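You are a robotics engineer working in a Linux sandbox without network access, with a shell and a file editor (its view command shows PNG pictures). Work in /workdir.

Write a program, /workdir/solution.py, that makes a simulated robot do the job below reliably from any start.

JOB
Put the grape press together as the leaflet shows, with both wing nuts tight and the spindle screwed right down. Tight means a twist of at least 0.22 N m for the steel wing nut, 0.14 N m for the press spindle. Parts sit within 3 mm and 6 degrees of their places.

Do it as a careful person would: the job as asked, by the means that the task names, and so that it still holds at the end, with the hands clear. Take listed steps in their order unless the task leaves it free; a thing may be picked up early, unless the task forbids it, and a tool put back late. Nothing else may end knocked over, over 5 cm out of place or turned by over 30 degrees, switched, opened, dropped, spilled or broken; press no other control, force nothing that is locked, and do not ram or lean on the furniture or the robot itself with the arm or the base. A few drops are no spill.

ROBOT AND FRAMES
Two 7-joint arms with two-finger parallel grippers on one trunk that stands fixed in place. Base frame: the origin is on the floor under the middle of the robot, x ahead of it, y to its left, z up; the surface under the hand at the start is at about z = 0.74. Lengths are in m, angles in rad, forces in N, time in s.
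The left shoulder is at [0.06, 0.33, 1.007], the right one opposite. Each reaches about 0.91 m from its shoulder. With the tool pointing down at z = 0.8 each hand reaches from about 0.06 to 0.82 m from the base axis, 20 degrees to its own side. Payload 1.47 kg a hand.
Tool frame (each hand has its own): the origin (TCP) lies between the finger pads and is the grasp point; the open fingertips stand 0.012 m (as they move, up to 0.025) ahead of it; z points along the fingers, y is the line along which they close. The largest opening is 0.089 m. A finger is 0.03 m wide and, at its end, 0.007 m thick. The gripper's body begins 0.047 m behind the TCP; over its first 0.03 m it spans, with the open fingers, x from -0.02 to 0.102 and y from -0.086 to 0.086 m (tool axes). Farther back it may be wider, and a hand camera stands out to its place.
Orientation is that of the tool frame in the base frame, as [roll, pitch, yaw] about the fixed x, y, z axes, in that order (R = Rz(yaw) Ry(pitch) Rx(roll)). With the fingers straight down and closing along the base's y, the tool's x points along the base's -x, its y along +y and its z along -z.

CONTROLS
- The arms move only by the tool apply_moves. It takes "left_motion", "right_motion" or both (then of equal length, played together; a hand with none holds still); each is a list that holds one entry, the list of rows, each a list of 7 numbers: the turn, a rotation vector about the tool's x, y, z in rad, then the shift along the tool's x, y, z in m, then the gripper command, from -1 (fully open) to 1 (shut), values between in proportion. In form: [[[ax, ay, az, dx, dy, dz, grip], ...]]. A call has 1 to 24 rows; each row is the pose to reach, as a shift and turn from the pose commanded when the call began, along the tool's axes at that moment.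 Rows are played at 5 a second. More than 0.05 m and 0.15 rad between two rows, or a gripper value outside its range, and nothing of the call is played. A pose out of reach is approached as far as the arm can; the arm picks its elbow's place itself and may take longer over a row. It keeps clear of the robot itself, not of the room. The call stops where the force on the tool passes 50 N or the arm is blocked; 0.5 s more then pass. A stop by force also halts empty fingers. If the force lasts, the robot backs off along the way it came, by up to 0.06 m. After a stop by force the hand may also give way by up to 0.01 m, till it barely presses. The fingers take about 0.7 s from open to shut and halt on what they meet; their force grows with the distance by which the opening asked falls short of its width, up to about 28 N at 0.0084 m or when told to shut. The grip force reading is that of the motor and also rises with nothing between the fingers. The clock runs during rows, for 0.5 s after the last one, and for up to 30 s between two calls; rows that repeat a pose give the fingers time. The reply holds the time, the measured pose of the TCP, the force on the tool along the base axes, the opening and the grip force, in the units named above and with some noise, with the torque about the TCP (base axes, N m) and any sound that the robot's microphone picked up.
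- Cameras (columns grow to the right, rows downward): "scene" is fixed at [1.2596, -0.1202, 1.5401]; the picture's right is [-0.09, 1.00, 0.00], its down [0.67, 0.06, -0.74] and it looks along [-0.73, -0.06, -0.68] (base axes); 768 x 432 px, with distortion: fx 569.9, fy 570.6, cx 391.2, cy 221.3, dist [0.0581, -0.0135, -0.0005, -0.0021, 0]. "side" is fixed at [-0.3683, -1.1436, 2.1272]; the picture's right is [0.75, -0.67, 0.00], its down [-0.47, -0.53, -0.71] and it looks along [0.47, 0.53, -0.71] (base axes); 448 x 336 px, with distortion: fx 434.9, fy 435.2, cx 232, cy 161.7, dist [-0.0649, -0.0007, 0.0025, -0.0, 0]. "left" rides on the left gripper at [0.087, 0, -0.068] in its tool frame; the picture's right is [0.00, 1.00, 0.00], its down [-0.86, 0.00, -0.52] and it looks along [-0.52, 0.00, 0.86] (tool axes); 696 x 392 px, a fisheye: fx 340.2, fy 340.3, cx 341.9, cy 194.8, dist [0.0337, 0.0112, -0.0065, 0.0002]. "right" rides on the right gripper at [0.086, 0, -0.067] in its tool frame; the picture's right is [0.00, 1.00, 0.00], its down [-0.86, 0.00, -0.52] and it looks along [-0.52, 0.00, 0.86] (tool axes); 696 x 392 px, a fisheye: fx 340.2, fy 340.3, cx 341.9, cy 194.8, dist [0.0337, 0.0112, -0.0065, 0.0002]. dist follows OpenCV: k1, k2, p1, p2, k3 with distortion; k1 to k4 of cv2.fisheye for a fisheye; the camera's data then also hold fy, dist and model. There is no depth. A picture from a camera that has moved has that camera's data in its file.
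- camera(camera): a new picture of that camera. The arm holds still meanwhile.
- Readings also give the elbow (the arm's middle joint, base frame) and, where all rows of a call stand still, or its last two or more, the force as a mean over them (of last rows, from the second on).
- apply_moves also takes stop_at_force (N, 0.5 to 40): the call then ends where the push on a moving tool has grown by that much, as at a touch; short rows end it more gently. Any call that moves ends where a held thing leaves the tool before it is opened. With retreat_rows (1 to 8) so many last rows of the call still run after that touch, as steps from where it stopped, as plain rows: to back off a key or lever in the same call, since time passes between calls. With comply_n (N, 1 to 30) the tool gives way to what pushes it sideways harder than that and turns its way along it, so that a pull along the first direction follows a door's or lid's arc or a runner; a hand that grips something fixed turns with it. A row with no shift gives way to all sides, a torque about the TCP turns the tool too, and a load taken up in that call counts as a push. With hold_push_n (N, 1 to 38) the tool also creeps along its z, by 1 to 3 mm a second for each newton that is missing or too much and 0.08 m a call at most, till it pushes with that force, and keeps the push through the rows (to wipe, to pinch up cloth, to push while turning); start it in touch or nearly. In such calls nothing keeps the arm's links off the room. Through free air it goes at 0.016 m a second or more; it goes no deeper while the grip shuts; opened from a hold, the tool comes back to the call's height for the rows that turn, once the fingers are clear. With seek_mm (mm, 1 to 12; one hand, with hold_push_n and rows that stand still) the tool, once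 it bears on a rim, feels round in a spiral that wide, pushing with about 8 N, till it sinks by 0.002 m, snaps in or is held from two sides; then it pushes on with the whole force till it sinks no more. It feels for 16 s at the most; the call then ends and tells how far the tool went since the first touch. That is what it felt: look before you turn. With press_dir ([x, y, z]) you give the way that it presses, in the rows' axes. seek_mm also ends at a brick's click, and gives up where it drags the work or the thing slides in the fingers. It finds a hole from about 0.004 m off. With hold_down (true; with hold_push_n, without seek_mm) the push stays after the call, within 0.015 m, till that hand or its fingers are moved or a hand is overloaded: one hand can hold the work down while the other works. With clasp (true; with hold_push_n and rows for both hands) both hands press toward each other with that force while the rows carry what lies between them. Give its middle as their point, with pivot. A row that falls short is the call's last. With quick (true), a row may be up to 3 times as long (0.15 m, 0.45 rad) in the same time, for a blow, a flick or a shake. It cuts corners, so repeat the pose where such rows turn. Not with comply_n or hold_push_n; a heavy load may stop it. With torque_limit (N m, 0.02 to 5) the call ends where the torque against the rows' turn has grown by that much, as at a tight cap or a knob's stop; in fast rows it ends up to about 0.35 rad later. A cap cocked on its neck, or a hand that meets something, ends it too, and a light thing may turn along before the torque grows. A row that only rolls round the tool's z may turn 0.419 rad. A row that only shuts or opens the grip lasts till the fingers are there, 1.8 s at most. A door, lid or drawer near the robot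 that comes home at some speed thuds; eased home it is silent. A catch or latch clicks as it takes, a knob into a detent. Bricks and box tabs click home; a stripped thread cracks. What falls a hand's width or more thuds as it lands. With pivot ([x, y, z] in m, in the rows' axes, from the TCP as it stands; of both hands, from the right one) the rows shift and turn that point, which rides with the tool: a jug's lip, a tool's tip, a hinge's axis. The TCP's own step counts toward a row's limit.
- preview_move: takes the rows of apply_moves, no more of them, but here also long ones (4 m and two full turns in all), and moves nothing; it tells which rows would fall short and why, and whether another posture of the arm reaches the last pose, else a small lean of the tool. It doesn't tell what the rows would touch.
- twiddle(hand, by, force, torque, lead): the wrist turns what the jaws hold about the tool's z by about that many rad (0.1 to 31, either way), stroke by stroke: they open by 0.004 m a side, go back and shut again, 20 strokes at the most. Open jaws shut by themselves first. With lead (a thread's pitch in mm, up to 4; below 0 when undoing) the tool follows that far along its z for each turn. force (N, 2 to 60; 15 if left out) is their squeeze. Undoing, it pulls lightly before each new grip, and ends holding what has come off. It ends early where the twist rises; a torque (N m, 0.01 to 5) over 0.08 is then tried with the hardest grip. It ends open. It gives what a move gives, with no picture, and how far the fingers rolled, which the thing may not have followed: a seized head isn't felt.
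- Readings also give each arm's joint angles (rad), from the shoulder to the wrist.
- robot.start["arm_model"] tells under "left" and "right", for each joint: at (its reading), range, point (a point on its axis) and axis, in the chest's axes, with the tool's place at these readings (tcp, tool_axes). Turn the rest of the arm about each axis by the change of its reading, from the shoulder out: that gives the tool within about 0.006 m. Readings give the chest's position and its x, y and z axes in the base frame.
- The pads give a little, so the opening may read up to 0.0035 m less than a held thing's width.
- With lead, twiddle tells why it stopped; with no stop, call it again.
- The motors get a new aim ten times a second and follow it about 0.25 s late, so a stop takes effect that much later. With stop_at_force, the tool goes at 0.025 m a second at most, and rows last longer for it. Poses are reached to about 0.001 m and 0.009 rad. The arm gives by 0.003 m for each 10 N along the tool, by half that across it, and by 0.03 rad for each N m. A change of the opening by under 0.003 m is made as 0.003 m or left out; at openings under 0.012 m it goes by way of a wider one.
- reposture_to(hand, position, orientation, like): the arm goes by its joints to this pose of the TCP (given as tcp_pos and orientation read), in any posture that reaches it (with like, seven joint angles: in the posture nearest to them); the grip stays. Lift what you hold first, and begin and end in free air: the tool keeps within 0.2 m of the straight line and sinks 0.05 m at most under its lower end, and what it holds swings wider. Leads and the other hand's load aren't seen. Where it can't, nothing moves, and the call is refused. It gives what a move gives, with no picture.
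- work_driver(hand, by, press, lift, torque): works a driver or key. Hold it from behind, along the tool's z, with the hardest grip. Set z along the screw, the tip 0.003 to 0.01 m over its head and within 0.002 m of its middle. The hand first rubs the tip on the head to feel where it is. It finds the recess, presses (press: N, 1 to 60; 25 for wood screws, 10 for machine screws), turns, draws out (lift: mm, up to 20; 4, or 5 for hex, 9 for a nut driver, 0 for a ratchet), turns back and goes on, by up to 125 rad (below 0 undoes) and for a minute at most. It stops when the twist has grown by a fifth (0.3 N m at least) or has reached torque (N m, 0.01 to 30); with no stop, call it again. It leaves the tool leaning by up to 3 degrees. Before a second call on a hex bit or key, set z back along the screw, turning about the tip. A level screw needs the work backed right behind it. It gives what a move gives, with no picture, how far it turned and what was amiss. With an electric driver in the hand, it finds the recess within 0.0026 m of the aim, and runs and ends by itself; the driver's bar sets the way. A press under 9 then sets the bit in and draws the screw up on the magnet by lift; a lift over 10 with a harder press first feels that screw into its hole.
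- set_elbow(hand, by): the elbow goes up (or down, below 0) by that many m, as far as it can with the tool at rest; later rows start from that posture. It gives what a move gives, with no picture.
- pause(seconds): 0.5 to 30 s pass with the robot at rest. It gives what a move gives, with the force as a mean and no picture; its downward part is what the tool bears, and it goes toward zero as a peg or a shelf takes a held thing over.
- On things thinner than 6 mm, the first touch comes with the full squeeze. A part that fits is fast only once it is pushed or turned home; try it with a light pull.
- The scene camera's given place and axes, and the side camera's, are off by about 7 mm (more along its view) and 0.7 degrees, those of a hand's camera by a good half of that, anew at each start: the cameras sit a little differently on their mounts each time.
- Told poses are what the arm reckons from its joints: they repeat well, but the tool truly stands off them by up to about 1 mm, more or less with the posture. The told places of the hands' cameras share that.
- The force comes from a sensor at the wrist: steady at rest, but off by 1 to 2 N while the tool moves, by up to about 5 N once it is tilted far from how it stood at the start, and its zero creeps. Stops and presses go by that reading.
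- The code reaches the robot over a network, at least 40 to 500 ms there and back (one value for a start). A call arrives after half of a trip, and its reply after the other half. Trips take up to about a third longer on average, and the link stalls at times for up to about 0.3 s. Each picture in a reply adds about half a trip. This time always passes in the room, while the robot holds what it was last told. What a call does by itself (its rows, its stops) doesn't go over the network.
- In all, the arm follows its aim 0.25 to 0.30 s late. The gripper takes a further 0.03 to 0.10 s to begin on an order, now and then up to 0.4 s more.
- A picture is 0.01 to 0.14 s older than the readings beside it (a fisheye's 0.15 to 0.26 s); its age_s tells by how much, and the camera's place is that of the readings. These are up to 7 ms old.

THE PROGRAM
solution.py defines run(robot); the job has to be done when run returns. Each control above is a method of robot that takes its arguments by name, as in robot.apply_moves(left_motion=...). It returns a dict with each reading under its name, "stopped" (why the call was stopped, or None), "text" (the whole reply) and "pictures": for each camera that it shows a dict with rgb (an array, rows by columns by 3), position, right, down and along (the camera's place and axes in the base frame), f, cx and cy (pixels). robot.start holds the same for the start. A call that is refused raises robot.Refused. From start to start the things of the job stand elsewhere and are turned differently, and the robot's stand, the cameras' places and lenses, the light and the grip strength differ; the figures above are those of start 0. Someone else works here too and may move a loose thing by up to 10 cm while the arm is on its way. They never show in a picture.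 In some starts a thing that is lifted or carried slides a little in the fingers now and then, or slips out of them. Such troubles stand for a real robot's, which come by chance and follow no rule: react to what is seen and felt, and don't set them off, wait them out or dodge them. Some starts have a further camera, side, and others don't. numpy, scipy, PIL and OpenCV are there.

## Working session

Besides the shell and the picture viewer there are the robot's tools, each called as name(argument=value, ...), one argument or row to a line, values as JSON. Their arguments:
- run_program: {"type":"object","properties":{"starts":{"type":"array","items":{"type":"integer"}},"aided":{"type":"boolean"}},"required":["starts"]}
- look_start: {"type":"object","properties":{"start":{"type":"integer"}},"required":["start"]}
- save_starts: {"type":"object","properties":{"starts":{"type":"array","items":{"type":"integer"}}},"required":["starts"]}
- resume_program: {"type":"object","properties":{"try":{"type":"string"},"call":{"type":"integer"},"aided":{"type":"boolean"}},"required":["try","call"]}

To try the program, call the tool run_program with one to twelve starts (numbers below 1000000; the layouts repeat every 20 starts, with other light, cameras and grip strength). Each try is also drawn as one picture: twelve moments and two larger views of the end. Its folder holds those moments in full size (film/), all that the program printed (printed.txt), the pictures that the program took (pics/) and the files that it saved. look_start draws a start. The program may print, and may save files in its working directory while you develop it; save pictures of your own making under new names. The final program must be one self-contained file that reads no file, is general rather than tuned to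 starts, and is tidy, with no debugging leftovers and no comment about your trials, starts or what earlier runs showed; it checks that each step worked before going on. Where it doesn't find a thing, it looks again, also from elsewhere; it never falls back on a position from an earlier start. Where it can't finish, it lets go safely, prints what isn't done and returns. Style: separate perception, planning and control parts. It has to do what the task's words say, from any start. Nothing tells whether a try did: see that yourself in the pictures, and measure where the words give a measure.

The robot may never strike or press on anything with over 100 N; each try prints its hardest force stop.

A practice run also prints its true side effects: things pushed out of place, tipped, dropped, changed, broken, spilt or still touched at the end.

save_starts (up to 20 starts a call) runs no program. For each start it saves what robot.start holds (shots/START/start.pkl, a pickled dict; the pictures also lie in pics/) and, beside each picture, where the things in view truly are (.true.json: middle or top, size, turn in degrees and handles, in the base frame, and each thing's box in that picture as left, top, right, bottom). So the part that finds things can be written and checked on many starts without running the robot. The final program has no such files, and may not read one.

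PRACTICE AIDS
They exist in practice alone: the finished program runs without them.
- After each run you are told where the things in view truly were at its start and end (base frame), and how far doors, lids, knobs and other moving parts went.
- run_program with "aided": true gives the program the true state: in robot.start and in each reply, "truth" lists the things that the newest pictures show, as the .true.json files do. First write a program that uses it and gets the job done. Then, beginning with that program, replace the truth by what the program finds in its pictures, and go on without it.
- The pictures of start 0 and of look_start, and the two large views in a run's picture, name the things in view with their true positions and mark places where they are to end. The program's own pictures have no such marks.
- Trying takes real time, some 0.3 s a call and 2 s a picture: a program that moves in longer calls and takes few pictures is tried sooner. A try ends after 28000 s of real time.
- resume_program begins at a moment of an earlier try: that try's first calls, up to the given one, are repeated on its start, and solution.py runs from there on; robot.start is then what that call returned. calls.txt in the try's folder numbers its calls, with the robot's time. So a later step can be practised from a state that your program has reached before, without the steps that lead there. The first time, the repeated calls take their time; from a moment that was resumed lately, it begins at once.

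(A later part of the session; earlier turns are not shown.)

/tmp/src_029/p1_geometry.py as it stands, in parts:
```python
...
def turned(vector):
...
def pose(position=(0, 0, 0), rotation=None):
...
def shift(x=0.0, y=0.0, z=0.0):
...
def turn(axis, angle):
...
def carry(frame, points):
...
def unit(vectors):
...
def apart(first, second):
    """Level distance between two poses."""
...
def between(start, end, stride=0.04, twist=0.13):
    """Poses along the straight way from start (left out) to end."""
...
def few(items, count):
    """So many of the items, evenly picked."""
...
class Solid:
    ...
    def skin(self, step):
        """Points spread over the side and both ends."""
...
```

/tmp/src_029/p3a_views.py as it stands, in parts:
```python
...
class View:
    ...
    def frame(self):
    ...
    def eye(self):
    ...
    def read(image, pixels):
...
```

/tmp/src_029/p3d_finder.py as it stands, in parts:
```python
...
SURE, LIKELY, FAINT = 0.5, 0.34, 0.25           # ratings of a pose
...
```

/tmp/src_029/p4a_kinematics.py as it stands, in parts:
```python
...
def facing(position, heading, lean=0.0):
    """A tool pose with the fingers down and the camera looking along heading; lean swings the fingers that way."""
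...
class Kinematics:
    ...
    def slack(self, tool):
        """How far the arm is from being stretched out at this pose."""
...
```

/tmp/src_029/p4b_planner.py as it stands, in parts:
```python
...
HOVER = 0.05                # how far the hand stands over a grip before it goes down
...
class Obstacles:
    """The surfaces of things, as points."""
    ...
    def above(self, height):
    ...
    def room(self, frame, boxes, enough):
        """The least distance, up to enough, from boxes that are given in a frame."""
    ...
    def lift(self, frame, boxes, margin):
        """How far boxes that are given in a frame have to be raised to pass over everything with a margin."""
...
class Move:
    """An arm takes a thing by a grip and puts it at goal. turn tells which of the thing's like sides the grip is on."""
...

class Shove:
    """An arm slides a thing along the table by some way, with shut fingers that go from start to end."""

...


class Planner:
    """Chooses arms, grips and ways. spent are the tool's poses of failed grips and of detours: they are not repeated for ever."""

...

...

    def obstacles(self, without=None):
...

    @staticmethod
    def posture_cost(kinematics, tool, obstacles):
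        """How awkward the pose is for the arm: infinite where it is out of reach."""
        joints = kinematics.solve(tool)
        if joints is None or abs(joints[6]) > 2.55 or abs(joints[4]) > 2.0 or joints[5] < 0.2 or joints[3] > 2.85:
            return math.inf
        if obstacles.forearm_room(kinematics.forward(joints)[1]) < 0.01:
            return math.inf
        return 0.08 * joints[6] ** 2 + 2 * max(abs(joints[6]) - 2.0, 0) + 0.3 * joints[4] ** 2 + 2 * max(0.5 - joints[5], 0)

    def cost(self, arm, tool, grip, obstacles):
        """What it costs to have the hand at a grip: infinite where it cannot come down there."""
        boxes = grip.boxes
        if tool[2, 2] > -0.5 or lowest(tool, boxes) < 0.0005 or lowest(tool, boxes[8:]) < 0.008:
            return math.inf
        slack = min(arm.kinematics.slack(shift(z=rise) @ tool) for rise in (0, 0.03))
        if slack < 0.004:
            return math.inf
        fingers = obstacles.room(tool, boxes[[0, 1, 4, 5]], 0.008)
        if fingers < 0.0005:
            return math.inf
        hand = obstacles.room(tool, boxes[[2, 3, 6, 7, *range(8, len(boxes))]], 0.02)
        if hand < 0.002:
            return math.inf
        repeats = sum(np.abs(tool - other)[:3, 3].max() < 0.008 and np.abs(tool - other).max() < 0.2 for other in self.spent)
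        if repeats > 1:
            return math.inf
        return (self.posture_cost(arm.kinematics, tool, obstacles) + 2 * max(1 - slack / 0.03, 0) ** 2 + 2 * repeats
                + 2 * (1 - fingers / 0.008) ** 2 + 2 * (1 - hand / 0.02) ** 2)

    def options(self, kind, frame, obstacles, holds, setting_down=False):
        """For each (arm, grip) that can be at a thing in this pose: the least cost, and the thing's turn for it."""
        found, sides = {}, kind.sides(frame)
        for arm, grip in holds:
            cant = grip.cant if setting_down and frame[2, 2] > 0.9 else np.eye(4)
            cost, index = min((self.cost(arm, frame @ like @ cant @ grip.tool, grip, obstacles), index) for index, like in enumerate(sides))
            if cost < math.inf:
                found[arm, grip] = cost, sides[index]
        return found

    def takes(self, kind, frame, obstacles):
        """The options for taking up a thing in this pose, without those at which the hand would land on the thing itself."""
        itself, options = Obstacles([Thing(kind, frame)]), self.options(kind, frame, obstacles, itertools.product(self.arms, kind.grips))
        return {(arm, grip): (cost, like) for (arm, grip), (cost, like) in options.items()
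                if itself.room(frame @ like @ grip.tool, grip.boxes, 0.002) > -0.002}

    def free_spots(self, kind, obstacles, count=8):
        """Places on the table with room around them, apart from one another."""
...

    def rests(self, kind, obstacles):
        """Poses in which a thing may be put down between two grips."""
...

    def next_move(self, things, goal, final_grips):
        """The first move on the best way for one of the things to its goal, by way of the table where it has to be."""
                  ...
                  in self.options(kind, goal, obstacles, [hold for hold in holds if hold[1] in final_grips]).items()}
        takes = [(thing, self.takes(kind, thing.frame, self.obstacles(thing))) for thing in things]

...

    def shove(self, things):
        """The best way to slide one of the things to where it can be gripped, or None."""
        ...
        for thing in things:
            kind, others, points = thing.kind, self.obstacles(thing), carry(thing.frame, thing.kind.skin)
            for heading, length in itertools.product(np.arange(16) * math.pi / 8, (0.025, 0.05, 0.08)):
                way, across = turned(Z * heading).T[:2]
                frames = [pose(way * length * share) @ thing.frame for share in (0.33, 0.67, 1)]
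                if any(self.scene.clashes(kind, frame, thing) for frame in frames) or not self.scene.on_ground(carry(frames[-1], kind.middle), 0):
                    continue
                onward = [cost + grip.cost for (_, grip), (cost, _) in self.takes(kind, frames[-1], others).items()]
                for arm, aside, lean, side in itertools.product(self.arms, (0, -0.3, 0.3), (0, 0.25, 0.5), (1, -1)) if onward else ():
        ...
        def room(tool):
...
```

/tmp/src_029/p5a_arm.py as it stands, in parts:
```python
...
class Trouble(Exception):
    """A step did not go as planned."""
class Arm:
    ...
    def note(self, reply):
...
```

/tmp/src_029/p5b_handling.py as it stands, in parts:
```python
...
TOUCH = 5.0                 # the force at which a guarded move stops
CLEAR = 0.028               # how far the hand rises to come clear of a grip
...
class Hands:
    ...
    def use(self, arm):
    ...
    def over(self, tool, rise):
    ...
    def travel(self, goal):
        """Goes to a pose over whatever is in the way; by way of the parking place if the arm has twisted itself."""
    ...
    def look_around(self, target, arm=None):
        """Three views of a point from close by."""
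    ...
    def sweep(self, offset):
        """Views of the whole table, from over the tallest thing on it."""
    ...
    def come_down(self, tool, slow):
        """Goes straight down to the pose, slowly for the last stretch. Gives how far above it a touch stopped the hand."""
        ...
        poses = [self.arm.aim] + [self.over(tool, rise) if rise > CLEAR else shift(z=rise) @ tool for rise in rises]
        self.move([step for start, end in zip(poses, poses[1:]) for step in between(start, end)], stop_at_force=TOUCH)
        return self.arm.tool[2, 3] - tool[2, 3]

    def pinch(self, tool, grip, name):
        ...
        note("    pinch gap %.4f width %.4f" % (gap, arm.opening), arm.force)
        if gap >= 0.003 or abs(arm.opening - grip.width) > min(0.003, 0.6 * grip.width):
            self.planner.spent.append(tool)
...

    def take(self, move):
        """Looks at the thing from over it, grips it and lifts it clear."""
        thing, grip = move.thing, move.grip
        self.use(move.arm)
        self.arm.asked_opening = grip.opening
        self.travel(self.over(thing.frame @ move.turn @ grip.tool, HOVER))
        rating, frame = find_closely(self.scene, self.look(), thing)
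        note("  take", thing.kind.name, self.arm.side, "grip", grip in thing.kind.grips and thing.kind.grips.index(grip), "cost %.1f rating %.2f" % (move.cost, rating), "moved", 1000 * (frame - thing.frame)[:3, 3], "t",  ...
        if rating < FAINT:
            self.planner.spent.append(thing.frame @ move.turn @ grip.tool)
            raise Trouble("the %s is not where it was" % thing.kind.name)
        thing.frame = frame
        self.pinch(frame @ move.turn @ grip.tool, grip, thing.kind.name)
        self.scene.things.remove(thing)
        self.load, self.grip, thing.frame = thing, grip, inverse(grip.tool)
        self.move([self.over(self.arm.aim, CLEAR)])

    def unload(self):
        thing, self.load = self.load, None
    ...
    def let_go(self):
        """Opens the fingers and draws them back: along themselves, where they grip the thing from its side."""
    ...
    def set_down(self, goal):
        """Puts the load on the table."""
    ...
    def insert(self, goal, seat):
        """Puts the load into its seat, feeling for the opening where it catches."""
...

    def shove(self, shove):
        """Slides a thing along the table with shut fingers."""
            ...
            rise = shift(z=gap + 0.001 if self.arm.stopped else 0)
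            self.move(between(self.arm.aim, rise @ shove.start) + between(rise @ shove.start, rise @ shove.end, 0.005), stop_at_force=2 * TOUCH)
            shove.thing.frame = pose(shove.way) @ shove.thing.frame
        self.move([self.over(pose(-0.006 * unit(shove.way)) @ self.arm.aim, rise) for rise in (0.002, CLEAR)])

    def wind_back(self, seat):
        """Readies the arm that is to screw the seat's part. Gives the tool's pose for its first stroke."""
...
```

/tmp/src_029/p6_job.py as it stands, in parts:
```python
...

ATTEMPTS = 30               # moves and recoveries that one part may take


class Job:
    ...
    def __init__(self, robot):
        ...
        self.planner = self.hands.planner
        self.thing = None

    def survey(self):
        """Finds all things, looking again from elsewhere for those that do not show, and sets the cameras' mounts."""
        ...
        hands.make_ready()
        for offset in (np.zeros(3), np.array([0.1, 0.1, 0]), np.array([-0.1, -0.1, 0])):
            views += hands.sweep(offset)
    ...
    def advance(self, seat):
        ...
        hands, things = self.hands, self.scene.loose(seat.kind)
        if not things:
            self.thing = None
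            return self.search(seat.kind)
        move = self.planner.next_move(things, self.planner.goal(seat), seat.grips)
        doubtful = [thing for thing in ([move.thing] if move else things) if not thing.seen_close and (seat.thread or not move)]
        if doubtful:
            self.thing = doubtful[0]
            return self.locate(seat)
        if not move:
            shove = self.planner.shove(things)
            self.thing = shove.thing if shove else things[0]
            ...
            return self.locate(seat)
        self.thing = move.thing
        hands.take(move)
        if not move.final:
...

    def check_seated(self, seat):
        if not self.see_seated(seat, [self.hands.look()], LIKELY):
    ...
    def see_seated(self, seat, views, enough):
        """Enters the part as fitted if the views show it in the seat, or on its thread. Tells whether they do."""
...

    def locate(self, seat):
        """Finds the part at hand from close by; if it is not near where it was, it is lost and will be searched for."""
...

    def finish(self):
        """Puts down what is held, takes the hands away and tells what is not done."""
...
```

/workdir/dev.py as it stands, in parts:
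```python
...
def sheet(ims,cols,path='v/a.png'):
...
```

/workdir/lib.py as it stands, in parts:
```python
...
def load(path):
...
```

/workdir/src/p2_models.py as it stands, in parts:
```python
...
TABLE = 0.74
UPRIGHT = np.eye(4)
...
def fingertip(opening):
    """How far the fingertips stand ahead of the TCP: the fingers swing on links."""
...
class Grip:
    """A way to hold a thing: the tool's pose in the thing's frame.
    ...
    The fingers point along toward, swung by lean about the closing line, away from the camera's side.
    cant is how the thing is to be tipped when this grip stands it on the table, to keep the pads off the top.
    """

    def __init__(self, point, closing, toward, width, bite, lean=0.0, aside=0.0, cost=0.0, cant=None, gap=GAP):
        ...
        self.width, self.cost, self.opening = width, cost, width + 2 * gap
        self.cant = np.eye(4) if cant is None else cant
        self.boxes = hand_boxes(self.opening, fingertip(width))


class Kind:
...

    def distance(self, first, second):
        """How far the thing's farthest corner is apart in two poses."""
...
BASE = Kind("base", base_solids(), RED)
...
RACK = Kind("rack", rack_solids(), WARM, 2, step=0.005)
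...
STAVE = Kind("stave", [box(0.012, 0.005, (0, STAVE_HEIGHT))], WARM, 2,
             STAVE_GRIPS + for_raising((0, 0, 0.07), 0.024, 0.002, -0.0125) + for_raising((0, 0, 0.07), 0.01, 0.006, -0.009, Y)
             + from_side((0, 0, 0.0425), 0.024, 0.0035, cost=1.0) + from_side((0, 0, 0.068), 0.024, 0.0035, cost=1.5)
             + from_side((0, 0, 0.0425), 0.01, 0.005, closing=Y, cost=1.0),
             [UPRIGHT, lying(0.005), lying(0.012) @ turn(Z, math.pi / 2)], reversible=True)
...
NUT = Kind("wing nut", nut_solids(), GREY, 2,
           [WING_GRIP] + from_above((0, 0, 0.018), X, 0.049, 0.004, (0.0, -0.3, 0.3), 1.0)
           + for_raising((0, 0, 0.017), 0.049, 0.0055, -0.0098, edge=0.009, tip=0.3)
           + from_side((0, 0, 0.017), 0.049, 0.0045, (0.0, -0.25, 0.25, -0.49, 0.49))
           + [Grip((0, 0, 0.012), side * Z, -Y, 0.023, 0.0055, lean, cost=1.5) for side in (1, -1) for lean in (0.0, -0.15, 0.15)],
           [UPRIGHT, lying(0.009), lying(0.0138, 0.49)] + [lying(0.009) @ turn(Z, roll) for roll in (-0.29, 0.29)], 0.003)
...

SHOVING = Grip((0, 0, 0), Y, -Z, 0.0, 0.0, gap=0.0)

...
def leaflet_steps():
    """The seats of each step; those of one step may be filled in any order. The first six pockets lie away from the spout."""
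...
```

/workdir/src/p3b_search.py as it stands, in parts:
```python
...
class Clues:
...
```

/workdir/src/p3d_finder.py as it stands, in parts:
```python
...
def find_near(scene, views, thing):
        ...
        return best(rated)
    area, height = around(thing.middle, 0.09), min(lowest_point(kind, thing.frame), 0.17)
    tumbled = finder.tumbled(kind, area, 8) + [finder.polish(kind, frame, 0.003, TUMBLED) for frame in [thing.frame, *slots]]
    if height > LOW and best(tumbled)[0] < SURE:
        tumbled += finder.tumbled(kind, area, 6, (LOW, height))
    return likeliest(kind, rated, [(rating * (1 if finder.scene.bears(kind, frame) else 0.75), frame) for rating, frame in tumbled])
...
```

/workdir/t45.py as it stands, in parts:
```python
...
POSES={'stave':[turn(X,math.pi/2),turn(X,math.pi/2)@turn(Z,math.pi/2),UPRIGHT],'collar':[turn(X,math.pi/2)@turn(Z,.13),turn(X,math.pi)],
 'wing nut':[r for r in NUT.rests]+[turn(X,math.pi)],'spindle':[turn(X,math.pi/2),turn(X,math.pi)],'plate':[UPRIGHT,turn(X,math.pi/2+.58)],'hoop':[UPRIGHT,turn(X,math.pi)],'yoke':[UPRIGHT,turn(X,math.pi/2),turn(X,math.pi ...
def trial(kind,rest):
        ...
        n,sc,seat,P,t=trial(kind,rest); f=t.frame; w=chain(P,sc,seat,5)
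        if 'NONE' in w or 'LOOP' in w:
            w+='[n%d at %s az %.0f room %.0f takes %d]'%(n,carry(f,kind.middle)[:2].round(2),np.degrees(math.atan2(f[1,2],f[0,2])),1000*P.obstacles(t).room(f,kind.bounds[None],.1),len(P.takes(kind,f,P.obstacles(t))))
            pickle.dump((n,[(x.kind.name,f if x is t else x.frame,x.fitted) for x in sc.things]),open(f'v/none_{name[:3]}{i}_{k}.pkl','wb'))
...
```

```bash
cd /workdir && python3 - <<'E'
p='src/p3d_finder.py'; s=open(p).read()
old=s[s.index('    area, height = around(thing.middle, 0.09)'):s.index('    if height > LOW')]
new='''    area, height = around(thing.middle, 0.09), min(lowest_point(kind, thing.frame), 0.17)
    starts = [thing.frame, *slots] + [frame for _, frame in ranked(rated)[:2]]
    tumbled = finder.tumbled(kind, area, 8) + [finder.polish(kind, frame, 0.004, TUMBLED) for frame in starts]
'''
s=s.replace(old,new)
open(p,'w').write(s)

p='src/p2_models.py'; s=open(p).read()
s=s.replace('''        self.cant = np.eye(4) if cant is None else cant
''','''        self.cant = np.eye(4) if cant is None else cant
        self.least = max(width - 0.003, 0.4 * width)
''')
s=s.replace('''    cant is how the thing is to be tipped when this grip stands it on the table, to keep the pads off the top.
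''','''    cant is how the thing is to be tipped when this grip stands it on the table, to keep the pads off the top.
    The fingers hold it if they halt at least or wider.
''')
s=s.replace('''    def distance(self, first, second):''','''    def ups(self):
        """The thing's own directions that point up when it rests on a table without being overturned."""
        return np.array([(rest @ like)[2, :3] for rest in self.rests for like in self.turns if rest[2, 2] > -0.1])

    def distance(self, first, second):''')
open(p,'w').write(s)

p='src/p4b_planner.py'; s=open(p).read()
s=s.replace('''        if hand < 0.002:
            return math.inf
''','''        if hand < 0.002 or obstacles.lift(tool, boxes, 0.0002) > 0.001:
            return math.inf
''')
s=s.replace('''    def shove(self, things):''','''    @staticmethod
    def pinches(thing):
        """Grips on whatever part of a thing is uppermost, however it lies. Their cost is that of their slant and their lever."""
        kind, down = thing.kind, -thing.frame[2, :3]
        points = np.concatenate([solid.skin(0.002 + 0.015 * kind.radius) for solid in kind.solids])
        anchors = few(points[np.argsort(points @ down)[:len(points) // 2]], 40)
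        anchors = anchors[np.unique(np.round(anchors / (0.008 + 0.2 * kind.radius)), axis=0, return_index=True)[1]]
        for heading, lean, tilt in itertools.product(np.arange(16) * math.pi / 8, (0, -0.4, 0.4, -0.8, 0.8), (0, -0.3, 0.3, -0.6, 0.6)):
            axes = thing.frame[:3, :3].T @ facing((0, 0, 0), heading, lean)[:3, :3] @ turned(X * tilt)
            everything = points @ axes
            for anchor in anchors @ axes if abs(lean) + abs(tilt) < 1.2 else ():
                near = everything[np.all(np.abs(everything - anchor)[:, :2] < (0.015, 0.05), 1)]
                for tip in near[:, 2].min() + np.array([0.004, 0.007, 0.012]):
                    held, deeper = near[near[:, 2] < tip], near[near[:, 2] < tip + 0.003]
                    low, high = held[:, 1].min(), held[:, 1].max()
                    faces = held[held[:, 1] < low + 0.001][:, ::2], held[held[:, 1] > high - 0.001][:, ::2]
                    skew = cKDTree(faces[0]).query(faces[1])[0].min()
                    if 0.003 < high - low < 0.075 and skew < 0.3 * (high - low) + 0.001 and np.ptp(deeper[:, 1]) < high - low + 0.002:
                        point = np.array([anchor[0], (low + high) / 2, tip])
                        lever = np.abs(kind.middle @ axes - point)[0] + np.abs(faces[0][:, 0].mean() - point[0])
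                        grip = Grip(axes @ point, axes[:, 1], axes[:, 2], high - low, 0.0,
                                    cost=abs(lean) + 2 * abs(tilt) + 40 * lever + 100 * skew + 0.006 / (tip - near[:, 2].min()))
                        grip.least = 0.5 * grip.width
                        yield grip

    def pluck(self, things):
        """The best move that picks one of the things up as it lies, and puts it down in the open as nearly at rest as can be; or None."""
        moves = []
        for thing in things:
            kind, others, itself = thing.kind, self.obstacles(thing), Obstacles([thing])
            spots, ups, hopeful = self.free_spots(kind, others, 3), kind.ups(), []
            for grip in self.pinches(thing):
                up = ups[np.argmin(ups @ grip.tool[:3, 2])]
                slant = math.acos(np.clip(-up @ grip.tool[:3, 2], -1, 1))
                hopeful.append((grip.cost + 8 * max(slant - 0.8, 0), grip, up, slant))
            for hope, grip, up, slant in sorted(hopeful, key=lambda entry: entry[0]):
                if any(move.cost < hope + 1.5 for move in moves) or len(moves) > 12:
                    break
                cost, arm = min(((self.cost(arm, thing.frame @ grip.tool, grip, others), arm) for arm in self.arms), key=lambda entry: entry[0])
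                if cost == math.inf or itself.room(thing.frame @ grip.tool, grip.boxes, 0.002) < 0:
                    continue
                for lack in np.arange(0, slant + 0.15, 0.15):
                    level = Rotation.align_vectors([Z], [turned(unit(np.cross(grip.tool[:3, 2], up)) * lack) @ up])[0].as_matrix()
                    goals = [shift(*spot) @ resting(kind, turned(Z * yaw) @ level) for spot in spots for yaw in np.arange(6) * math.pi / 3]
                    onward, goal = min(((self.cost(arm, goal @ grip.tool, grip, others), goal) for goal in goals),
                                       key=lambda entry: entry[0], default=(math.inf, None))
                    if onward < math.inf:
                        moves.append(Move(thing, arm, grip, np.eye(4), goal, False, grip.cost + cost + 8 * lack))
                        break
        return min(moves, key=lambda move: move.cost, default=None)

    def shove(self, things):''')
open(p,'w').write(s)
E
cat t44.py; ls v/none_*
```

```text
"offline plan for the spindle, all layouts"
from t23 import *
def scene_of(n):
    if n<12:
        sc=loadscene(n)
        for r in sc.of(FULL_RACK): r.kind=RACK; sc.things+=[Thing(STAVE,r.frame@s) for s in SLOTS]
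    else:
        S=states(f'runs/02{5 if n<16 else 6}_start{n}')[0]; sc=Scene([Thing(KINDS[k],f) for k,f,d in S['things']])
        if n==15: sc.of(SPINDLE)[0].frame=[Thing(KINDS[k],f) for k,f,d in [s for s in states('runs/025_start15') if s['call']<609][-1]['things'] if k=='spindle'][0].frame
    sc.note_ground(); return sc
def fit_all(sc,upto):
    for step in leaflet_steps():
        for seat in step:
            if seat.kind is upto: return seat
            t=sc.loose(seat.kind)[0]; t.frame=sc.base.frame@seat.place; t.fitted=True
def chain(P,sc,seat,n=6):
    w=''
    for i in range(n):
        m=P.next_move(sc.loose(seat.kind),P.goal(seat),seat.grips)
        if m is None:
            sh=P.shove(sc.loose(seat.kind))
            if sh is None: return w+'NONE'
            w+='shove%s%s(%.0f)>'%(sh.arm.side[0],(100*sh.way[:2]).round(),sh.cost); sh.thing.frame=pose(sh.way)@sh.thing.frame; continue
        w+='%s%s(%.0f)'%(m.arm.side[0],seat.kind.grips.index(m.grip),m.cost)+('' if m.final else '>'); m.thing.frame=m.goal
        if m.final: return w
    return w+'LOOP'
if __name__=='__main__':
  for n in range(20):
    sc=scene_of(n); seat=fit_all(sc,SPINDLE); P=Planner(arms_of(n if os.path.exists(f'shots/{n}') else 0),sc); t=sc.of(SPINDLE)[0]; t0=time.time()
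    print(n,t.middle.round(3),'up',t.frame[2,:3].round(2),'axis %.0f'%np.degrees(math.atan2(t.frame[1,2],t.frame[0,2])),chain(P,sc,seat),'%.0fs'%(time.time()-t0),flush=True)
v/none_sta0_0.pkl
v/none_sta0_13.pkl
v/none_sta0_15.pkl
v/none_sta0_2.pkl
v/none_sta0_8.pkl
v/none_sta0_9.pkl
v/none_sta1_0.pkl
v/none_sta1_1.pkl
v/none_sta1_3.pkl
v/none_win0_11.pkl
v/none_win0_13.pkl
v/none_win1_12.pkl
v/none_win2_1.pkl
```

```bash
cd /workdir && python3 - <<'E'
p='src/p4b_planner.py'; s=open(p).read()
s=s.replace('''            kind, others, points = thing.kind, self.obstacles(thing), carry(thing.frame, thing.kind.skin)
''','''            kind, others, points = thing.kind, self.obstacles(thing), carry(thing.frame, thing.kind.skin)
            touching = max(self.scene.overlap(kind, thing.frame, thing)[0], 0) + 0.001
''')
s=s.replace('''                frames = [pose(way * length * share) @ thing.frame for share in (0.33, 0.67, 1)]
                if any(self.scene.clashes(kind, frame, thing) for frame in frames) or not self.scene.on_ground(carry(frames[-1], kind.middle), 0):
                    continue
''','''                frames = between(thing.frame, pose(way * length) @ thing.frame, 0.007)
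                if (not self.scene.on_ground(carry(frames[-1], kind.middle), 0)
                        or any(self.scene.overlap(kind, frame, thing)[0] > touching for frame in frames)):
                    continue
''')
old=s[s.index('    def next_move('):s.index('        takes = [(thing, self.takes')]
new='''    def arrivals(self, things, seat):
        """The options for bringing one of the things into the seat."""
        obstacles = self.obstacles(things[0] if len(things) == 1 else None)
        return self.options(seat.kind, self.goal(seat), obstacles, itertools.product(self.arms, seat.grips))

    def next_move(self, things, seat):
        """The first move on the best way for one of the things to the seat, by way of the table where it has to be; or None."""
        kind, goal = seat.kind, self.goal(seat)
        holds = list(itertools.product(self.arms, kind.grips))
        obstacles = self.obstacles(things[0] if len(things) == 1 else None)
        onward = {hold: (cost, goal @ like, True) for hold, (cost, like) in self.arrivals(things, seat).items()}
'''
s=s.replace(old,new)
open(p,'w').write(s)

p='src/p5b_handling.py'; s=open(p).read()
s=s.replace("if gap >= 0.003 or abs(arm.opening - grip.width) > min(0.003, 0.6 * grip.width):","if gap >= 0.003 or not grip.least < arm.opening < grip.width + 0.003:")
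s=s.replace('''    def take(self, move):
        """Looks at the thing from over it, grips it and lifts it clear."""
''','''    def grasp(self, move):
        """Looks at the thing from over it, and grips it."""
''')
s=s.replace('''        self.move([self.over(self.arm.aim, CLEAR)])

    def unload''','''
    def take(self, move):
        self.grasp(move)
        self.move([self.over(self.arm.aim, CLEAR)])

    def pluck(self, move):
        """Draws a thing up out of its neighbours, gently since it may be caught there, and puts it down in the open."""
        self.grasp(move)
        start = self.arm.aim
        rise = self.planner.obstacles().lift(start @ self.load.frame, self.load.kind.bounds[None], 0.015)
        if not self.move(between(start, self.over(start, max(rise, CLEAR)), 0.01), stop_at_force=2 * TOUCH):
            self.planner.spent += [start] * 2
            self.come_down(start, 0.01)
            self.let_go()
            raise Trouble("the %s is caught" % move.thing.kind.name)
        self.set_down(move.goal)

    def unload''')
s=s.replace("stop_at_force=2 * TOUCH)\n            shove.thing.frame","stop_at_force=TOUCH)\n            shove.thing.frame")
open(p,'w').write(s)

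p='src/p6_job.py'; s=open(p).read()
old=s[s.index('        if not things:\n'):s.index('        self.thing = move.thing\n        hands.take(move)')]
new='''        if not things:
            return self.search(seat)
        move = self.planner.next_move(things, seat)
        doubtful = [thing for thing in ([move.thing] if move else things) if not thing.seen_close and (seat.thread or not move)]
        if doubtful:
            self.thing = doubtful[0]
            return self.locate(seat)
        if not move:
            return self.loosen(seat, things)
'''
s=s.replace(old,new)
s=s.replace('''    def check_seated(self, seat):''','''    def loosen(self, seat, things):
        """Brings one of some parts into the open, where none of the usual grips can take them to the seat."""
        self.thing = things[0]
        if not self.planner.arrivals(things, seat):
            raise Trouble("no hand gets to the place of the " + seat.kind.name)
        for plan, action in ((self.planner.pluck, self.hands.pluck), (self.planner.shove, self.hands.shove)):
            move = plan(things)
            if move:
                self.thing = move.thing
                action(move)
                return self.locate(seat)
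        self.planner.spent.clear()
        raise Trouble("no grip reaches the " + seat.kind.name)

    def check_seated(self, seat):''')
old=s[s.index('    def locate(self, seat):'):s.index('    def finish(self):')]
new='''    def locate(self, seat, again=True):
        """Finds the part at hand from close by; if it is not near where it was, it is lost and will be searched for."""
        scene, thing, place = self.scene, self.thing, self.scene.base.frame @ seat.place
        at_seat = apart(pose(thing.middle), place) < 0.05 + seat.kind.radius
        target = np.r_[thing.middle[:2], place[2, 3] if at_seat else TABLE + 0.02]
        views = self.hands.look_around(target)
        scene.things.remove(thing)
        follow_carriers(scene, views, target, scene.of(BASE) + scene.of(RACK))
        rating, frame = find_near(scene, views, thing)
        note("  located", thing.kind.name, "%.2f" % rating, frame[:3, 3], "up", frame[2, :3], "was", thing.frame[:3, 3], "t", self.hands.arm.reply["time"])
        scene.things.append(thing)
        thing.frame, thing.fitted, thing.seen_close, seat.thing = frame, False, True, None
        if at_seat and self.see_seated(seat, views, max(rating - 0.08, LIKELY)):
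            return
        if again and FAINT < rating < SURE and apart(pose(thing.middle), pose(target)) > 0.07:
            self.locate(seat, False)
        elif rating < LIKELY:
            scene.things.remove(thing)
            self.thing = None

    def search(self, seat):
        """Looks over the whole table for a part that is lost, from elsewhere each time."""
        self.thing = None
        if take_stock(self.scene, self.hands.sweep(next(self.offsets)), [seat.kind]):
            raise Trouble("the %s is not to be seen" % seat.kind.name)
        self.thing = self.scene.things[-1]
        self.locate(seat)

'''
s=s.replace(old,new)
s=s.replace('''        self.thing = None

    def survey''','''        self.thing, self.offsets = None, itertools.cycle(SWEEP_OFFSETS)

    def survey''')
s=s.replace("for offset in (np.zeros(3), np.array([0.1, 0.1, 0]), np.array([-0.1, -0.1, 0])):","for offset in SWEEP_OFFSETS:")
s=s.replace('''one part may take
''','''one part may take
SWEEP_OFFSETS = np.array([(0, 0, 0), (0.1, 0.1, 0), (-0.1, -0.1, 0)])
''')
open(p,'w').write(s)

s=open('t44.py').read()
s=s.replace("m=P.next_move(sc.loose(seat.kind),P.goal(seat),seat.grips)\n        if m is None:\n","""m=P.next_move(sc.loose(seat.kind),seat)
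        if m is None:
            t0=time.time(); m=P.pluck(sc.loose(seat.kind))
            if m:
                k=seat.kind; u=m.goal[2,:3]; j=np.argmax(k.ups()@u); lack=math.acos(min(k.ups()[j]@u,1))
                w+='pluck%s(%.1f w%.0f lack%.1f %.0fs)>'%(m.arm.side[0],m.cost,1000*m.grip.width,lack,time.time()-t0)
                R=Rotation.align_vectors([Z],[m.goal[:3,:3]@k.ups()[j]])[0].as_matrix()@m.goal[:3,:3]
                if lack>1.45: return w+'STUCK'
                m.thing.frame=shift(*carry(m.goal,k.middle)[:2])@resting(k,R); continue
""")
open('t44.py','w').write(s)
E
cat > t56.py <<'E'
from t45 import *
for f in sorted(glob.glob('v/none_*.pkl')):
    n,T=pickle.load(open(f,'rb')); sc=scene_of(n); sc.things=[]
    for k,fr,d in T: t=Thing(KINDS[k],fr); t.fitted=d; sc.things.append(t)
    kind=STAVE if 'sta' in f else NUT; seat=[s for st in leaflet_steps() for s in st if s.kind is kind][0]
    P=Planner(arms_of(n if os.path.exists(f'shots/{n}') else 0),sc); t0=time.time()
    print(f,chain(P,sc,seat,5),'%.0fs'%(time.time()-t0),flush=True)
E
python3 t56.py
```

```text
v/none_sta0_0.pkl pluckr(6.7 w23 lack0.0 3s)>r2(0) 5s
v/none_sta0_13.pkl NONE 6s
v/none_sta0_15.pkl NONE 7s
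v/none_sta0_2.pkl NONE 8s
v/none_sta0_8.pkl pluckl(3.8 w59 lack0.0 2s)>l12(7)>r2(0) 9s
v/none_sta0_9.pkl pluckl(3.6 w40 lack0.0 2s)>r12(6)>r2(0) 9s
v/none_sta1_0.pkl pluckl(4.4 w12 lack0.0 3s)>l20(11)>r14(6)>l2(1) 11s
v/none_sta1_1.pkl pluckr(3.6 w11 lack0.0 1s)>r14(7)>r2(0) 5s
v/none_sta1_3.pkl pluckl(3.9 w11 lack0.0 2s)>l14(8)>l0(2) 6s
v/none_win0_11.pkl pluckr(2.5 w49 lack0.0 1s)>l0(0) 4s
v/none_win0_13.pkl pluckr(1.3 w49 lack0.0 1s)>r0(0) 4s
v/none_win1_12.pkl pluckr(2.5 w16 lack0.0 2s)>r20(12)>r4(7)>l0(1) 9s
v/none_win2_1.pkl NONE 7s
```

```bash
cd /workdir && python3 - <<'E'
p='src/p4b_planner.py'; s=open(p).read()
old=s[s.index('class Shove:'):s.index('class Planner:')]
new='''class Drag:
    """An arm sets its shut fingers on a thing, with the tool at start, and draws it along by some way."""

    def __init__(self, thing, arm, start, way, cost):
        self.thing, self.arm, self.start, self.way, self.cost = thing, arm, start, way, cost


'''
s=s.replace(old,new)
old=s[s.index('    def shove(self, things):'):s.index('    @staticmethod\n    def hand_parts')]
new='''    def ways_out(self, thing, others):
        """The level ways along which a thing can slide, each with the room that it has at the end; the roomiest first."""
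        kind, ways = thing.kind, []
        touching = max(self.scene.overlap(kind, thing.frame, thing)[0], 0) + 0.001
        for heading, length in itertools.product(np.arange(16) * math.pi / 8, (0.025, 0.05)):
            way = turned(Z * heading) @ X * length
            frames = between(thing.frame, pose(way) @ thing.frame, 0.007)
            if (self.scene.on_ground(thing.middle + way, 0)
                    and all(self.scene.overlap(kind, frame, thing)[0] < touching for frame in frames)):
                ways.append((others.room(frames[-1], kind.bounds[None], 0.05) + 0.1 * length, way))
        return ranked(ways)

    def drag(self, things):
        """The best way to draw one of the things away from its neighbours, or None."""
        drags = []
        for thing in things:
            others, itself = self.obstacles(thing), Obstacles([thing])
            ways, tops = self.ways_out(thing, others)[:6], itself.above(itself.points[-1, 2] - 0.0015)
            spots = few(tops[np.argsort(np.linalg.norm(tops - thing.middle, axis=1))], 8) if ways else ()
            for arm, spot, heading, lean in itertools.product(self.arms, spots, np.arange(12) * math.pi / 6, (0, -0.4, 0.4, -0.8, 0.8)):
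                start = facing(spot, heading, lean) @ shift(-0.012 * np.sign(lean), 0, -fingertip(0))
                start = shift(z=itself.lift(start, FINGERTIPS.boxes, 0.0002)) @ start
                cost = self.cost(arm, start, FINGERTIPS, others) + 2 * abs(lean) + 30 * apart(pose(spot), pose(thing.middle))
                for room, way in ways if cost < math.inf else ():
                    if all(self.cost(arm, pose(way * share) @ start, FINGERTIPS, others) < math.inf for share in (0.5, 1)):
                        drags.append(Drag(thing, arm, start, way, cost - 100 * room))
                        break
        return min(drags, key=lambda drag: drag.cost, default=None)

'''
s=s.replace(old,new)
s=s.replace('''                near = everything[np.all(np.abs(everything - anchor)[:, :2] < (0.015, 0.05), 1)]
''','''                wider = everything[np.all(np.abs(everything - anchor)[:, :2] < (0.018, 0.05), 1)]
                near = wider[np.abs(wider[:, 0] - anchor[0]) < 0.015]
''')
s=s.replace("held, deeper = near[near[:, 2] < tip], near[near[:, 2] < tip + 0.003]","held, deeper = near[near[:, 2] < tip], wider[wider[:, 2] < tip + 0.003]")
open(p,'w').write(s)
p='src/p2_models.py'; s=open(p).read()
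s=s.replace("SHOVING = ","FINGERTIPS = ")
open(p,'w').write(s)
p='src/p5b_handling.py'; s=open(p).read()
old=s[s.index('    def shove(self, shove):'):s.index('    def wind_back(')]
new='''    def drag(self, drag):
        """Draws a thing along under the shut fingertips."""
        self.use(drag.arm)
        arm, start = self.arm, drag.start
        arm.asked_opening = 0.0
        self.travel(self.over(start, HOVER))
        self.planner.spent.append(start)
        gap = self.come_down(shift(z=-0.004) @ start, 0.012)
        note("  drag", drag.thing.kind.name, drag.way, "gap %.4f" % gap, arm.force)
        if arm.stopped and gap < 0.01:
            self.move(between(arm.aim, pose(drag.way) @ arm.aim, 0.005), hold_push_n=0.8 * TOUCH, press_dir=(-arm.aim[2, :3]).tolist())
            arm.aim, drag.thing.frame = arm.tool, pose(drag.way) @ drag.thing.frame
        self.move([self.over(arm.aim, rise) for rise in (0.003, CLEAR)])

'''
s=s.replace(old,new)
open(p,'w').write(s)
p='src/p6_job.py'; s=open(p).read()
s=s.replace("(self.planner.shove, self.hands.shove)","(self.planner.drag, self.hands.drag)")
open(p,'w').write(s)
s=open('t44.py').read()
s=s.replace("sh=P.shove(sc.loose(seat.kind))","t0=time.time(); sh=P.drag(sc.loose(seat.kind))").replace("w+='shove%s%s(%.0f)>'%(sh.arm.side[0],(100*sh.way[:2]).round(),sh.cost)","w+='drag%s%s(%.0f %.0fs)>'%(sh.arm.side[0],(100*sh.way[:2]).round(),sh.cost,time.time()-t0)")
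open('t44.py','w').write(s)
E
python3 t56.py; python3 - <<'E'
import sys; sys.path.insert(0,'/workdir')
from dev import *
for lean in (.4,-.4):
    f=facing((0,0,0),0,lean)@shift(-0.012*np.sign(lean),0,-fingertip(0)); print(lean,carry(f,[(.015,0,fingertip(0)),(-.015,0,fingertip(0))]))
E
```

```text
v/none_sta0_0.pkl NONE 7s
v/none_sta0_13.pkl dragl[-5.  0.](1 2s)>l19(13)>r12(6)>r2(0) 12s
v/none_sta0_15.pkl dragl[-0. -5.](1 2s)>l12(7)>l0(1) 12s
v/none_sta0_2.pkl dragl[-5.  0.](-2 3s)>r18(12)>r12(6)>r2(0) 19s
v/none_sta0_8.pkl pluckl(3.8 w59 lack0.0 3s)>l12(7)>r2(0) 12s
v/none_sta0_9.pkl pluckl(4.7 w68 lack0.0 4s)>r12(6)>r2(0) 14s
v/none_sta1_0.pkl pluckl(5.2 w12 lack0.0 4s)>l20(11)>r14(6)>l2(1) 16s
v/none_sta1_1.pkl pluckr(3.6 w11 lack0.0 2s)>r14(7)>r2(0) 7s
v/none_sta1_3.pkl pluckl(3.9 w11 lack0.0 3s)>l14(8)>l0(2) 8s
v/none_win0_11.pkl pluckr(2.5 w49 lack0.0 1s)>l0(0) 4s
v/none_win0_13.pkl pluckr(1.3 w49 lack0.0 1s)>r0(0) 4s
v/none_win1_12.pkl pluckr(2.5 w16 lack0.0 2s)>r20(12)>r4(7)>l0(1) 10s
v/none_win2_1.pkl dragr[ 4. -4.](-4 4s)>r14(13)>l4(7)>l0(0) 17s
0.4 [[-0.0028  0.     -0.0012]
 [ 0.0249  0.      0.0105]]
-0.4 [[-0.0249  0.      0.0105]
 [ 0.0028  0.     -0.0012]]
```

```bash
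cd /workdir && cat > t57.py <<'E'
from t45 import *
def load(f):
    n,T=pickle.load(open(f,'rb')); sc=scene_of(n); sc.things=[]
    for k,fr,d in T: t=Thing(KINDS[k],fr); t.fitted=d; sc.things.append(t)
    return sc,Planner(arms_of(n if os.path.exists(f'shots/{n}') else 0),sc)
def top(sc,t,tool=None,boxes=None,k=2200):
    im=Image.new('RGB',(440,440),'white'); d=ImageDraw.Draw(im); c=t.middle
    P=lambda p:(220-(p[1]-c[1])*k,220-(p[0]-c[0])*k)
    for x in sc.things:
        for p in carry(x.frame,x.kind.skin): d.point(P(p),fill='red' if x is t else (0,0,int(min(255,(p[2]-TABLE)*2500))))
    if tool is not None:
        for b in boxes[[0,4]]:
            q=carry(tool,[(b[i][0],b[j][1],b[1][2]) for i,j in ((0,0),(0,1),(1,1),(1,0),(0,0))]); d.line([P(p) for p in q],fill='green')
    return im
if __name__=='__main__':
  ims=[]
  for f in ('sta0_8','sta0_9','sta0_0'):
    sc,P=load(f'v/none_{f}.pkl'); t=sc.loose(STAVE)[0]; m=P.pluck([t])
    if m: print(m.grip.tool,m.grip.width); ims.append(top(sc,t,t.frame@m.grip.tool,m.grip.boxes))
    else: ims.append(top(sc,t)); print(P.ways_out(t,P.obstacles(t))[:3],t.middle,P.slack(t.middle))
  sheet(ims,3)
E
python3 t57.py
```

```text
[[ 0.9118 -0.1415  0.3855 -0.0216]
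 [ 0.3894 -0.     -0.9211  0.021 ]
 [ 0.1304  0.9899  0.0551  0.0272]
 [ 0.      0.      0.      1.    ]] 0.05917021251959639
[[ 0.9211  0.3893  0.      0.0112]
 [ 0.     -0.     -1.      0.0169]
 [-0.3893  0.9211 -0.      0.0271]
 [ 0.      0.      0.      1.    ]] 0.06806403415758862
[(0.008999997709937646, array([-0.0462,  0.0191,  0.    ])), (0.008999997705202989, array([0.05, 0.  , 0.  ])), (0.007496412121445983, array([ 0.0462, -0.0191,  0.    ]))] [ 0.5301 -0.2135  0.745 ] [0.006153560574540862, 0.24039266387207553]
```

View /workdir/v/a.png

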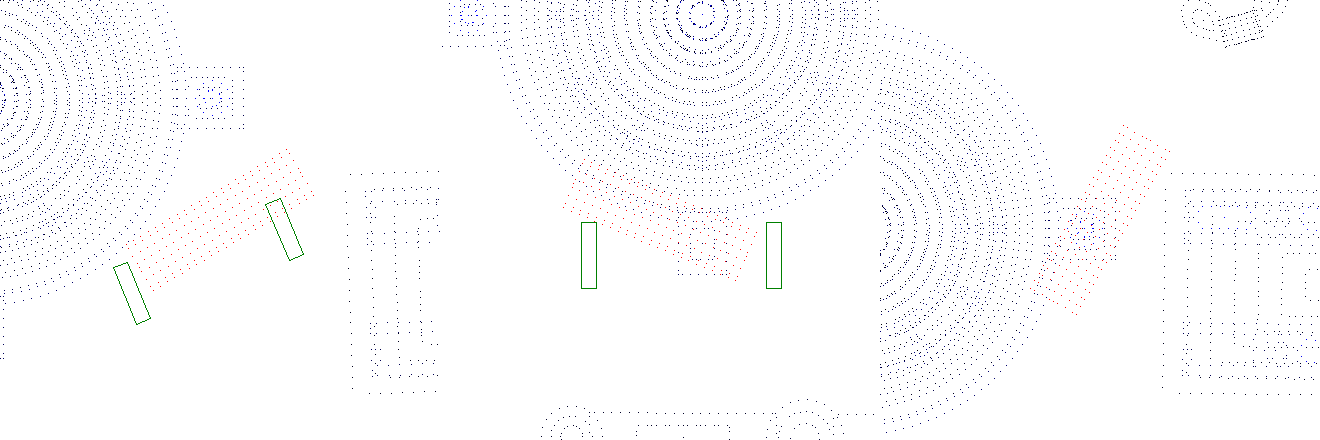

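```bash
cd /workdir && python3 - <<'E'
p='src/p4b_planner.py'; s=open(p).read()
s=s.replace("< (0.018, 0.05), 1)]","< (0.018, 0.09), 1)]")
s=s.replace('''    def takes(self, kind, frame, obstacles):
        """The options for taking up a thing in this pose, without those at which the hand would land on the thing itself."""
        itself, options = Obstacles([Thing(kind, frame)]), self.options(kind, frame, obstacles, itertools.product(self.arms, kind.grips))
        return {(arm, grip): (cost, like) for (arm, grip), (cost, like) in options.items()
                if itself.room(frame @ like @ grip.tool, grip.boxes, 0.002) > -0.002}
''','''    def uncovered(self, things):
        """Those of the things that can be lifted straight up."""
        return [thing for thing in things
                if not any(self.scene.clashes(thing.kind, shift(z=rise) @ thing.frame, thing) for rise in (0.012, 0.024, 0.036))]

    def takes(self, thing):
        """The options for taking up a thing, without those at which the hand would land on the thing itself."""
        options = self.options(thing.kind, thing.frame, self.obstacles(thing), itertools.product(self.arms, thing.kind.grips))
        itself = Obstacles([thing])
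        return {(arm, grip): (cost, like) for (arm, grip), (cost, like) in options.items()
                if itself.room(thing.frame @ like @ grip.tool, grip.boxes, 0.002) > -0.002}
''')
s=s.replace("takes = [(thing, self.takes(kind, thing.frame, self.obstacles(thing))) for thing in things]","takes = [(thing, self.takes(thing)) for thing in self.uncovered(things)]")
s=s.replace('''        moves = []
        for thing in things:
            kind, others, itself''','''        moves = []
        for thing in self.uncovered(things):
            kind, others, itself''')
open(p,'w').write(s)
s=open('t45.py').read()
s=s.replace("len(P.takes(kind,f,P.obstacles(t)))","len(P.takes(Thing(kind,f)))").replace("turn(X,math.pi/2+.58)]","PLATE.rests[1]]").replace("'hoop':[UPRIGHT,turn(X,math.pi)]","'hoop':[UPRIGHT,turn(X,math.pi),turn(X,math.pi/2)]")
s=s.replace("if 'NONE' in w or 'LOOP' in w:","if 'NONE' in w or 'LOOP' in w or 'STUCK' in w:")
open('t45.py','w').write(s)
E
python3 t56.py; rm v/none_*; timeout 500 python3 t45.py 5 plate:1 hoop:12 yoke:12 spindle:1
```

```text
v/none_sta0_0.pkl NONE 4s
v/none_sta0_13.pkl dragl[-5.  0.](1 2s)>l19(13)>r12(6)>r2(0) 13s
v/none_sta0_15.pkl dragl[-0. -5.](1 3s)>l12(7)>l0(1) 9s
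v/none_sta0_2.pkl dragl[-5.  0.](-2 3s)>r18(12)>r12(6)>r2(0) 16s
v/none_sta0_8.pkl dragl[-5.  2.](-2 4s)>l19(12)>r12(6)>r2(0) 20s
v/none_sta0_9.pkl NONE 6s
v/none_sta1_0.pkl pluckl(5.2 w12 lack0.0 2s)>l20(11)>r14(6)>l2(1) 14s
v/none_sta1_1.pkl pluckr(3.6 w11 lack0.0 2s)>r14(7)>r2(0) 6s
v/none_sta1_3.pkl pluckl(3.9 w11 lack0.0 1s)>l14(8)>l0(2) 6s
v/none_win0_11.pkl pluckr(2.5 w49 lack0.0 1s)>l0(0) 4s
v/none_win0_13.pkl pluckr(1.3 w49 lack0.0 1s)>r0(0) 4s
v/none_win1_12.pkl pluckr(2.5 w16 lack0.0 2s)>r20(12)>r4(7)>l0(1) 8s
v/none_win2_1.pkl dragr[ 4. -4.](-4 3s)>r14(13)>l4(7)>l0(0) 15s
plate 1 31s pluckl(7.4 w14 lack0.6 3s)>l0(0) | pluckl(7.3 w13 lack0.6 3s)>l0(0) | pluckl(8.6 w14 lack0.6 3s)>l1(1) | pluckl(6.9 w14 lack0.6 3s)>l1(0) | pluckl(6.9 w12 lack0.6 3s)>l0(0)
hoop 1 20s pluckl(14.1 w4 lack1.3 3s)>l0(1) | pluckr(15.2 w4 lack1.5 3s)>STUCK[n15 at [0.72 0.14] az -73 room 8 takes 0] | pluckl(14.0 w4 lack1.3 3s)>l0(1) | pluckl(14.3 w4 lack1.3 3s)>l0(1) | pluckr(14.0 w5 lack1.3 3s)>l0(1)
hoop 2 20s pluckl(4.1 w16 lack0.0 3s)>l0(1) | pluckr(3.7 w18 lack0.0 3s)>r0(2) | pluckr(6.2 w19 lack0.3 3s)>r0(1) | pluckr(5.6 w20 lack0.1 3s)>l0(1) | pluckl(3.5 w16 lack0.0 3s)>l0(1)
yoke 1 29s pluckr(7.8 w31 lack0.3 2s)>pluckl(1.0 w35 lack0.0 1s)>pluckl(1.4 w35 lack0.0 1s)>pluckl(1.4 w35 lack0.0 1s)>pluckl(1.4 w35 lack0.0 1s)>LOOP[n2 at [ 0.49 -0.25] az 51 room 16 takes 0] | pluckl(6.4 w25 lack0.4 1s)>l0(0) | pluckl(5.3 w25 lack0.4 2s)>pluckl(0.8 w35 lack0.0 1s)>pluckl(1.4 w35 lack0.0 1s)>pluckl(1.4 w35 lack0.0 1s)>pluckl(1.4 w35 lack0.0 1s)>LOOP[n10 at [ 0.42 -0.23] az -138 room 27 takes 0] | pluckr(5.9 w28 lack0.3 1s)>pluckl(0.8 w35 lack0.0 1s)>pluckl(1.4 w35 lack0.0 1s)>pluckl(1.4 w35 lack0.0 1s)>pluckl(1.4 w35 lack0.0 1s)>LOOP[n3 at [ 0.34 -0.12] az -12 room 25 takes 0] | pluckl(5.2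 w26 lack0.1 1s)>pluckl(0.5 w35 lack0.0 1s)>pluckl(1.4 w35 lack0.0 1s)>pluckl(1.4 w35 lack0.0 1s)>pluckl(1.4 w35 lack0.0 1s)>LOOP[n3 at [ 0.37 -0.21] az 153 room 14 takes 0]
yoke 2 26s pluckl(14.8 w24 lack1.3 1s)>l0(0) | pluckl(14.2 w34 lack1.3 1s)>pluckl(1.3 w35 lack0.0 1s)>pluckl(1.4 w35 lack0.0 1s)>pluckl(1.4 w35 lack0.0 1s)>pluckl(1.4 w35 lack0.0 1s)>LOOP[n3 at [ 0.32 -0.15] az -63 room 28 takes 0] | pluckl(14.2 w34 lack1.3 1s)>pluckl(1.4 w35 lack0.0 1s)>pluckl(2.6 w35 lack0.0 1s)>pluckl(1.4 w35 lack0.0 1s)>pluckl(1.4 w35 lack0.0 1s)>LOOP[n14 at [ 0.43 -0.23] az 53 room 29 takes 0] | pluckl(14.0 w34 lack1.3 1s)>pluckl(1.0 w35 lack0.0 1s)>pluckl(1.4 w35 lack0.0 1s)>pluckl(1.4 w35 lack0.0 1s)>pluckl(1.4 w35 lack0.0 1s)>LOOP[n15 at [ 0.48 -0.05] az -60 room 25 takes 0] | pluckl(14.0 w34 lack1.3 1s)>pluckl(0.8 w35 lack0.0 1s)>pluckl(1.4 w35 lack0.0 1s)>pluckl(1.4 w35 lack0.0 1s)>pluckl(1.4 w35 lack0.0 1s)>LOOP[n10 at [ 0.38 -0.13] az -29 room 57 takes 0]
spindle 1 42s r9(11)>r0(3) | pluckl(2.2 w8 lack0.0 2s)>l0(3) | pluckr(4.4 w8 lack0.1 2s)>l3(7)>r0(3) | r9(15)>r3(8)>r0(3) | r9(12)>l0(4)
```

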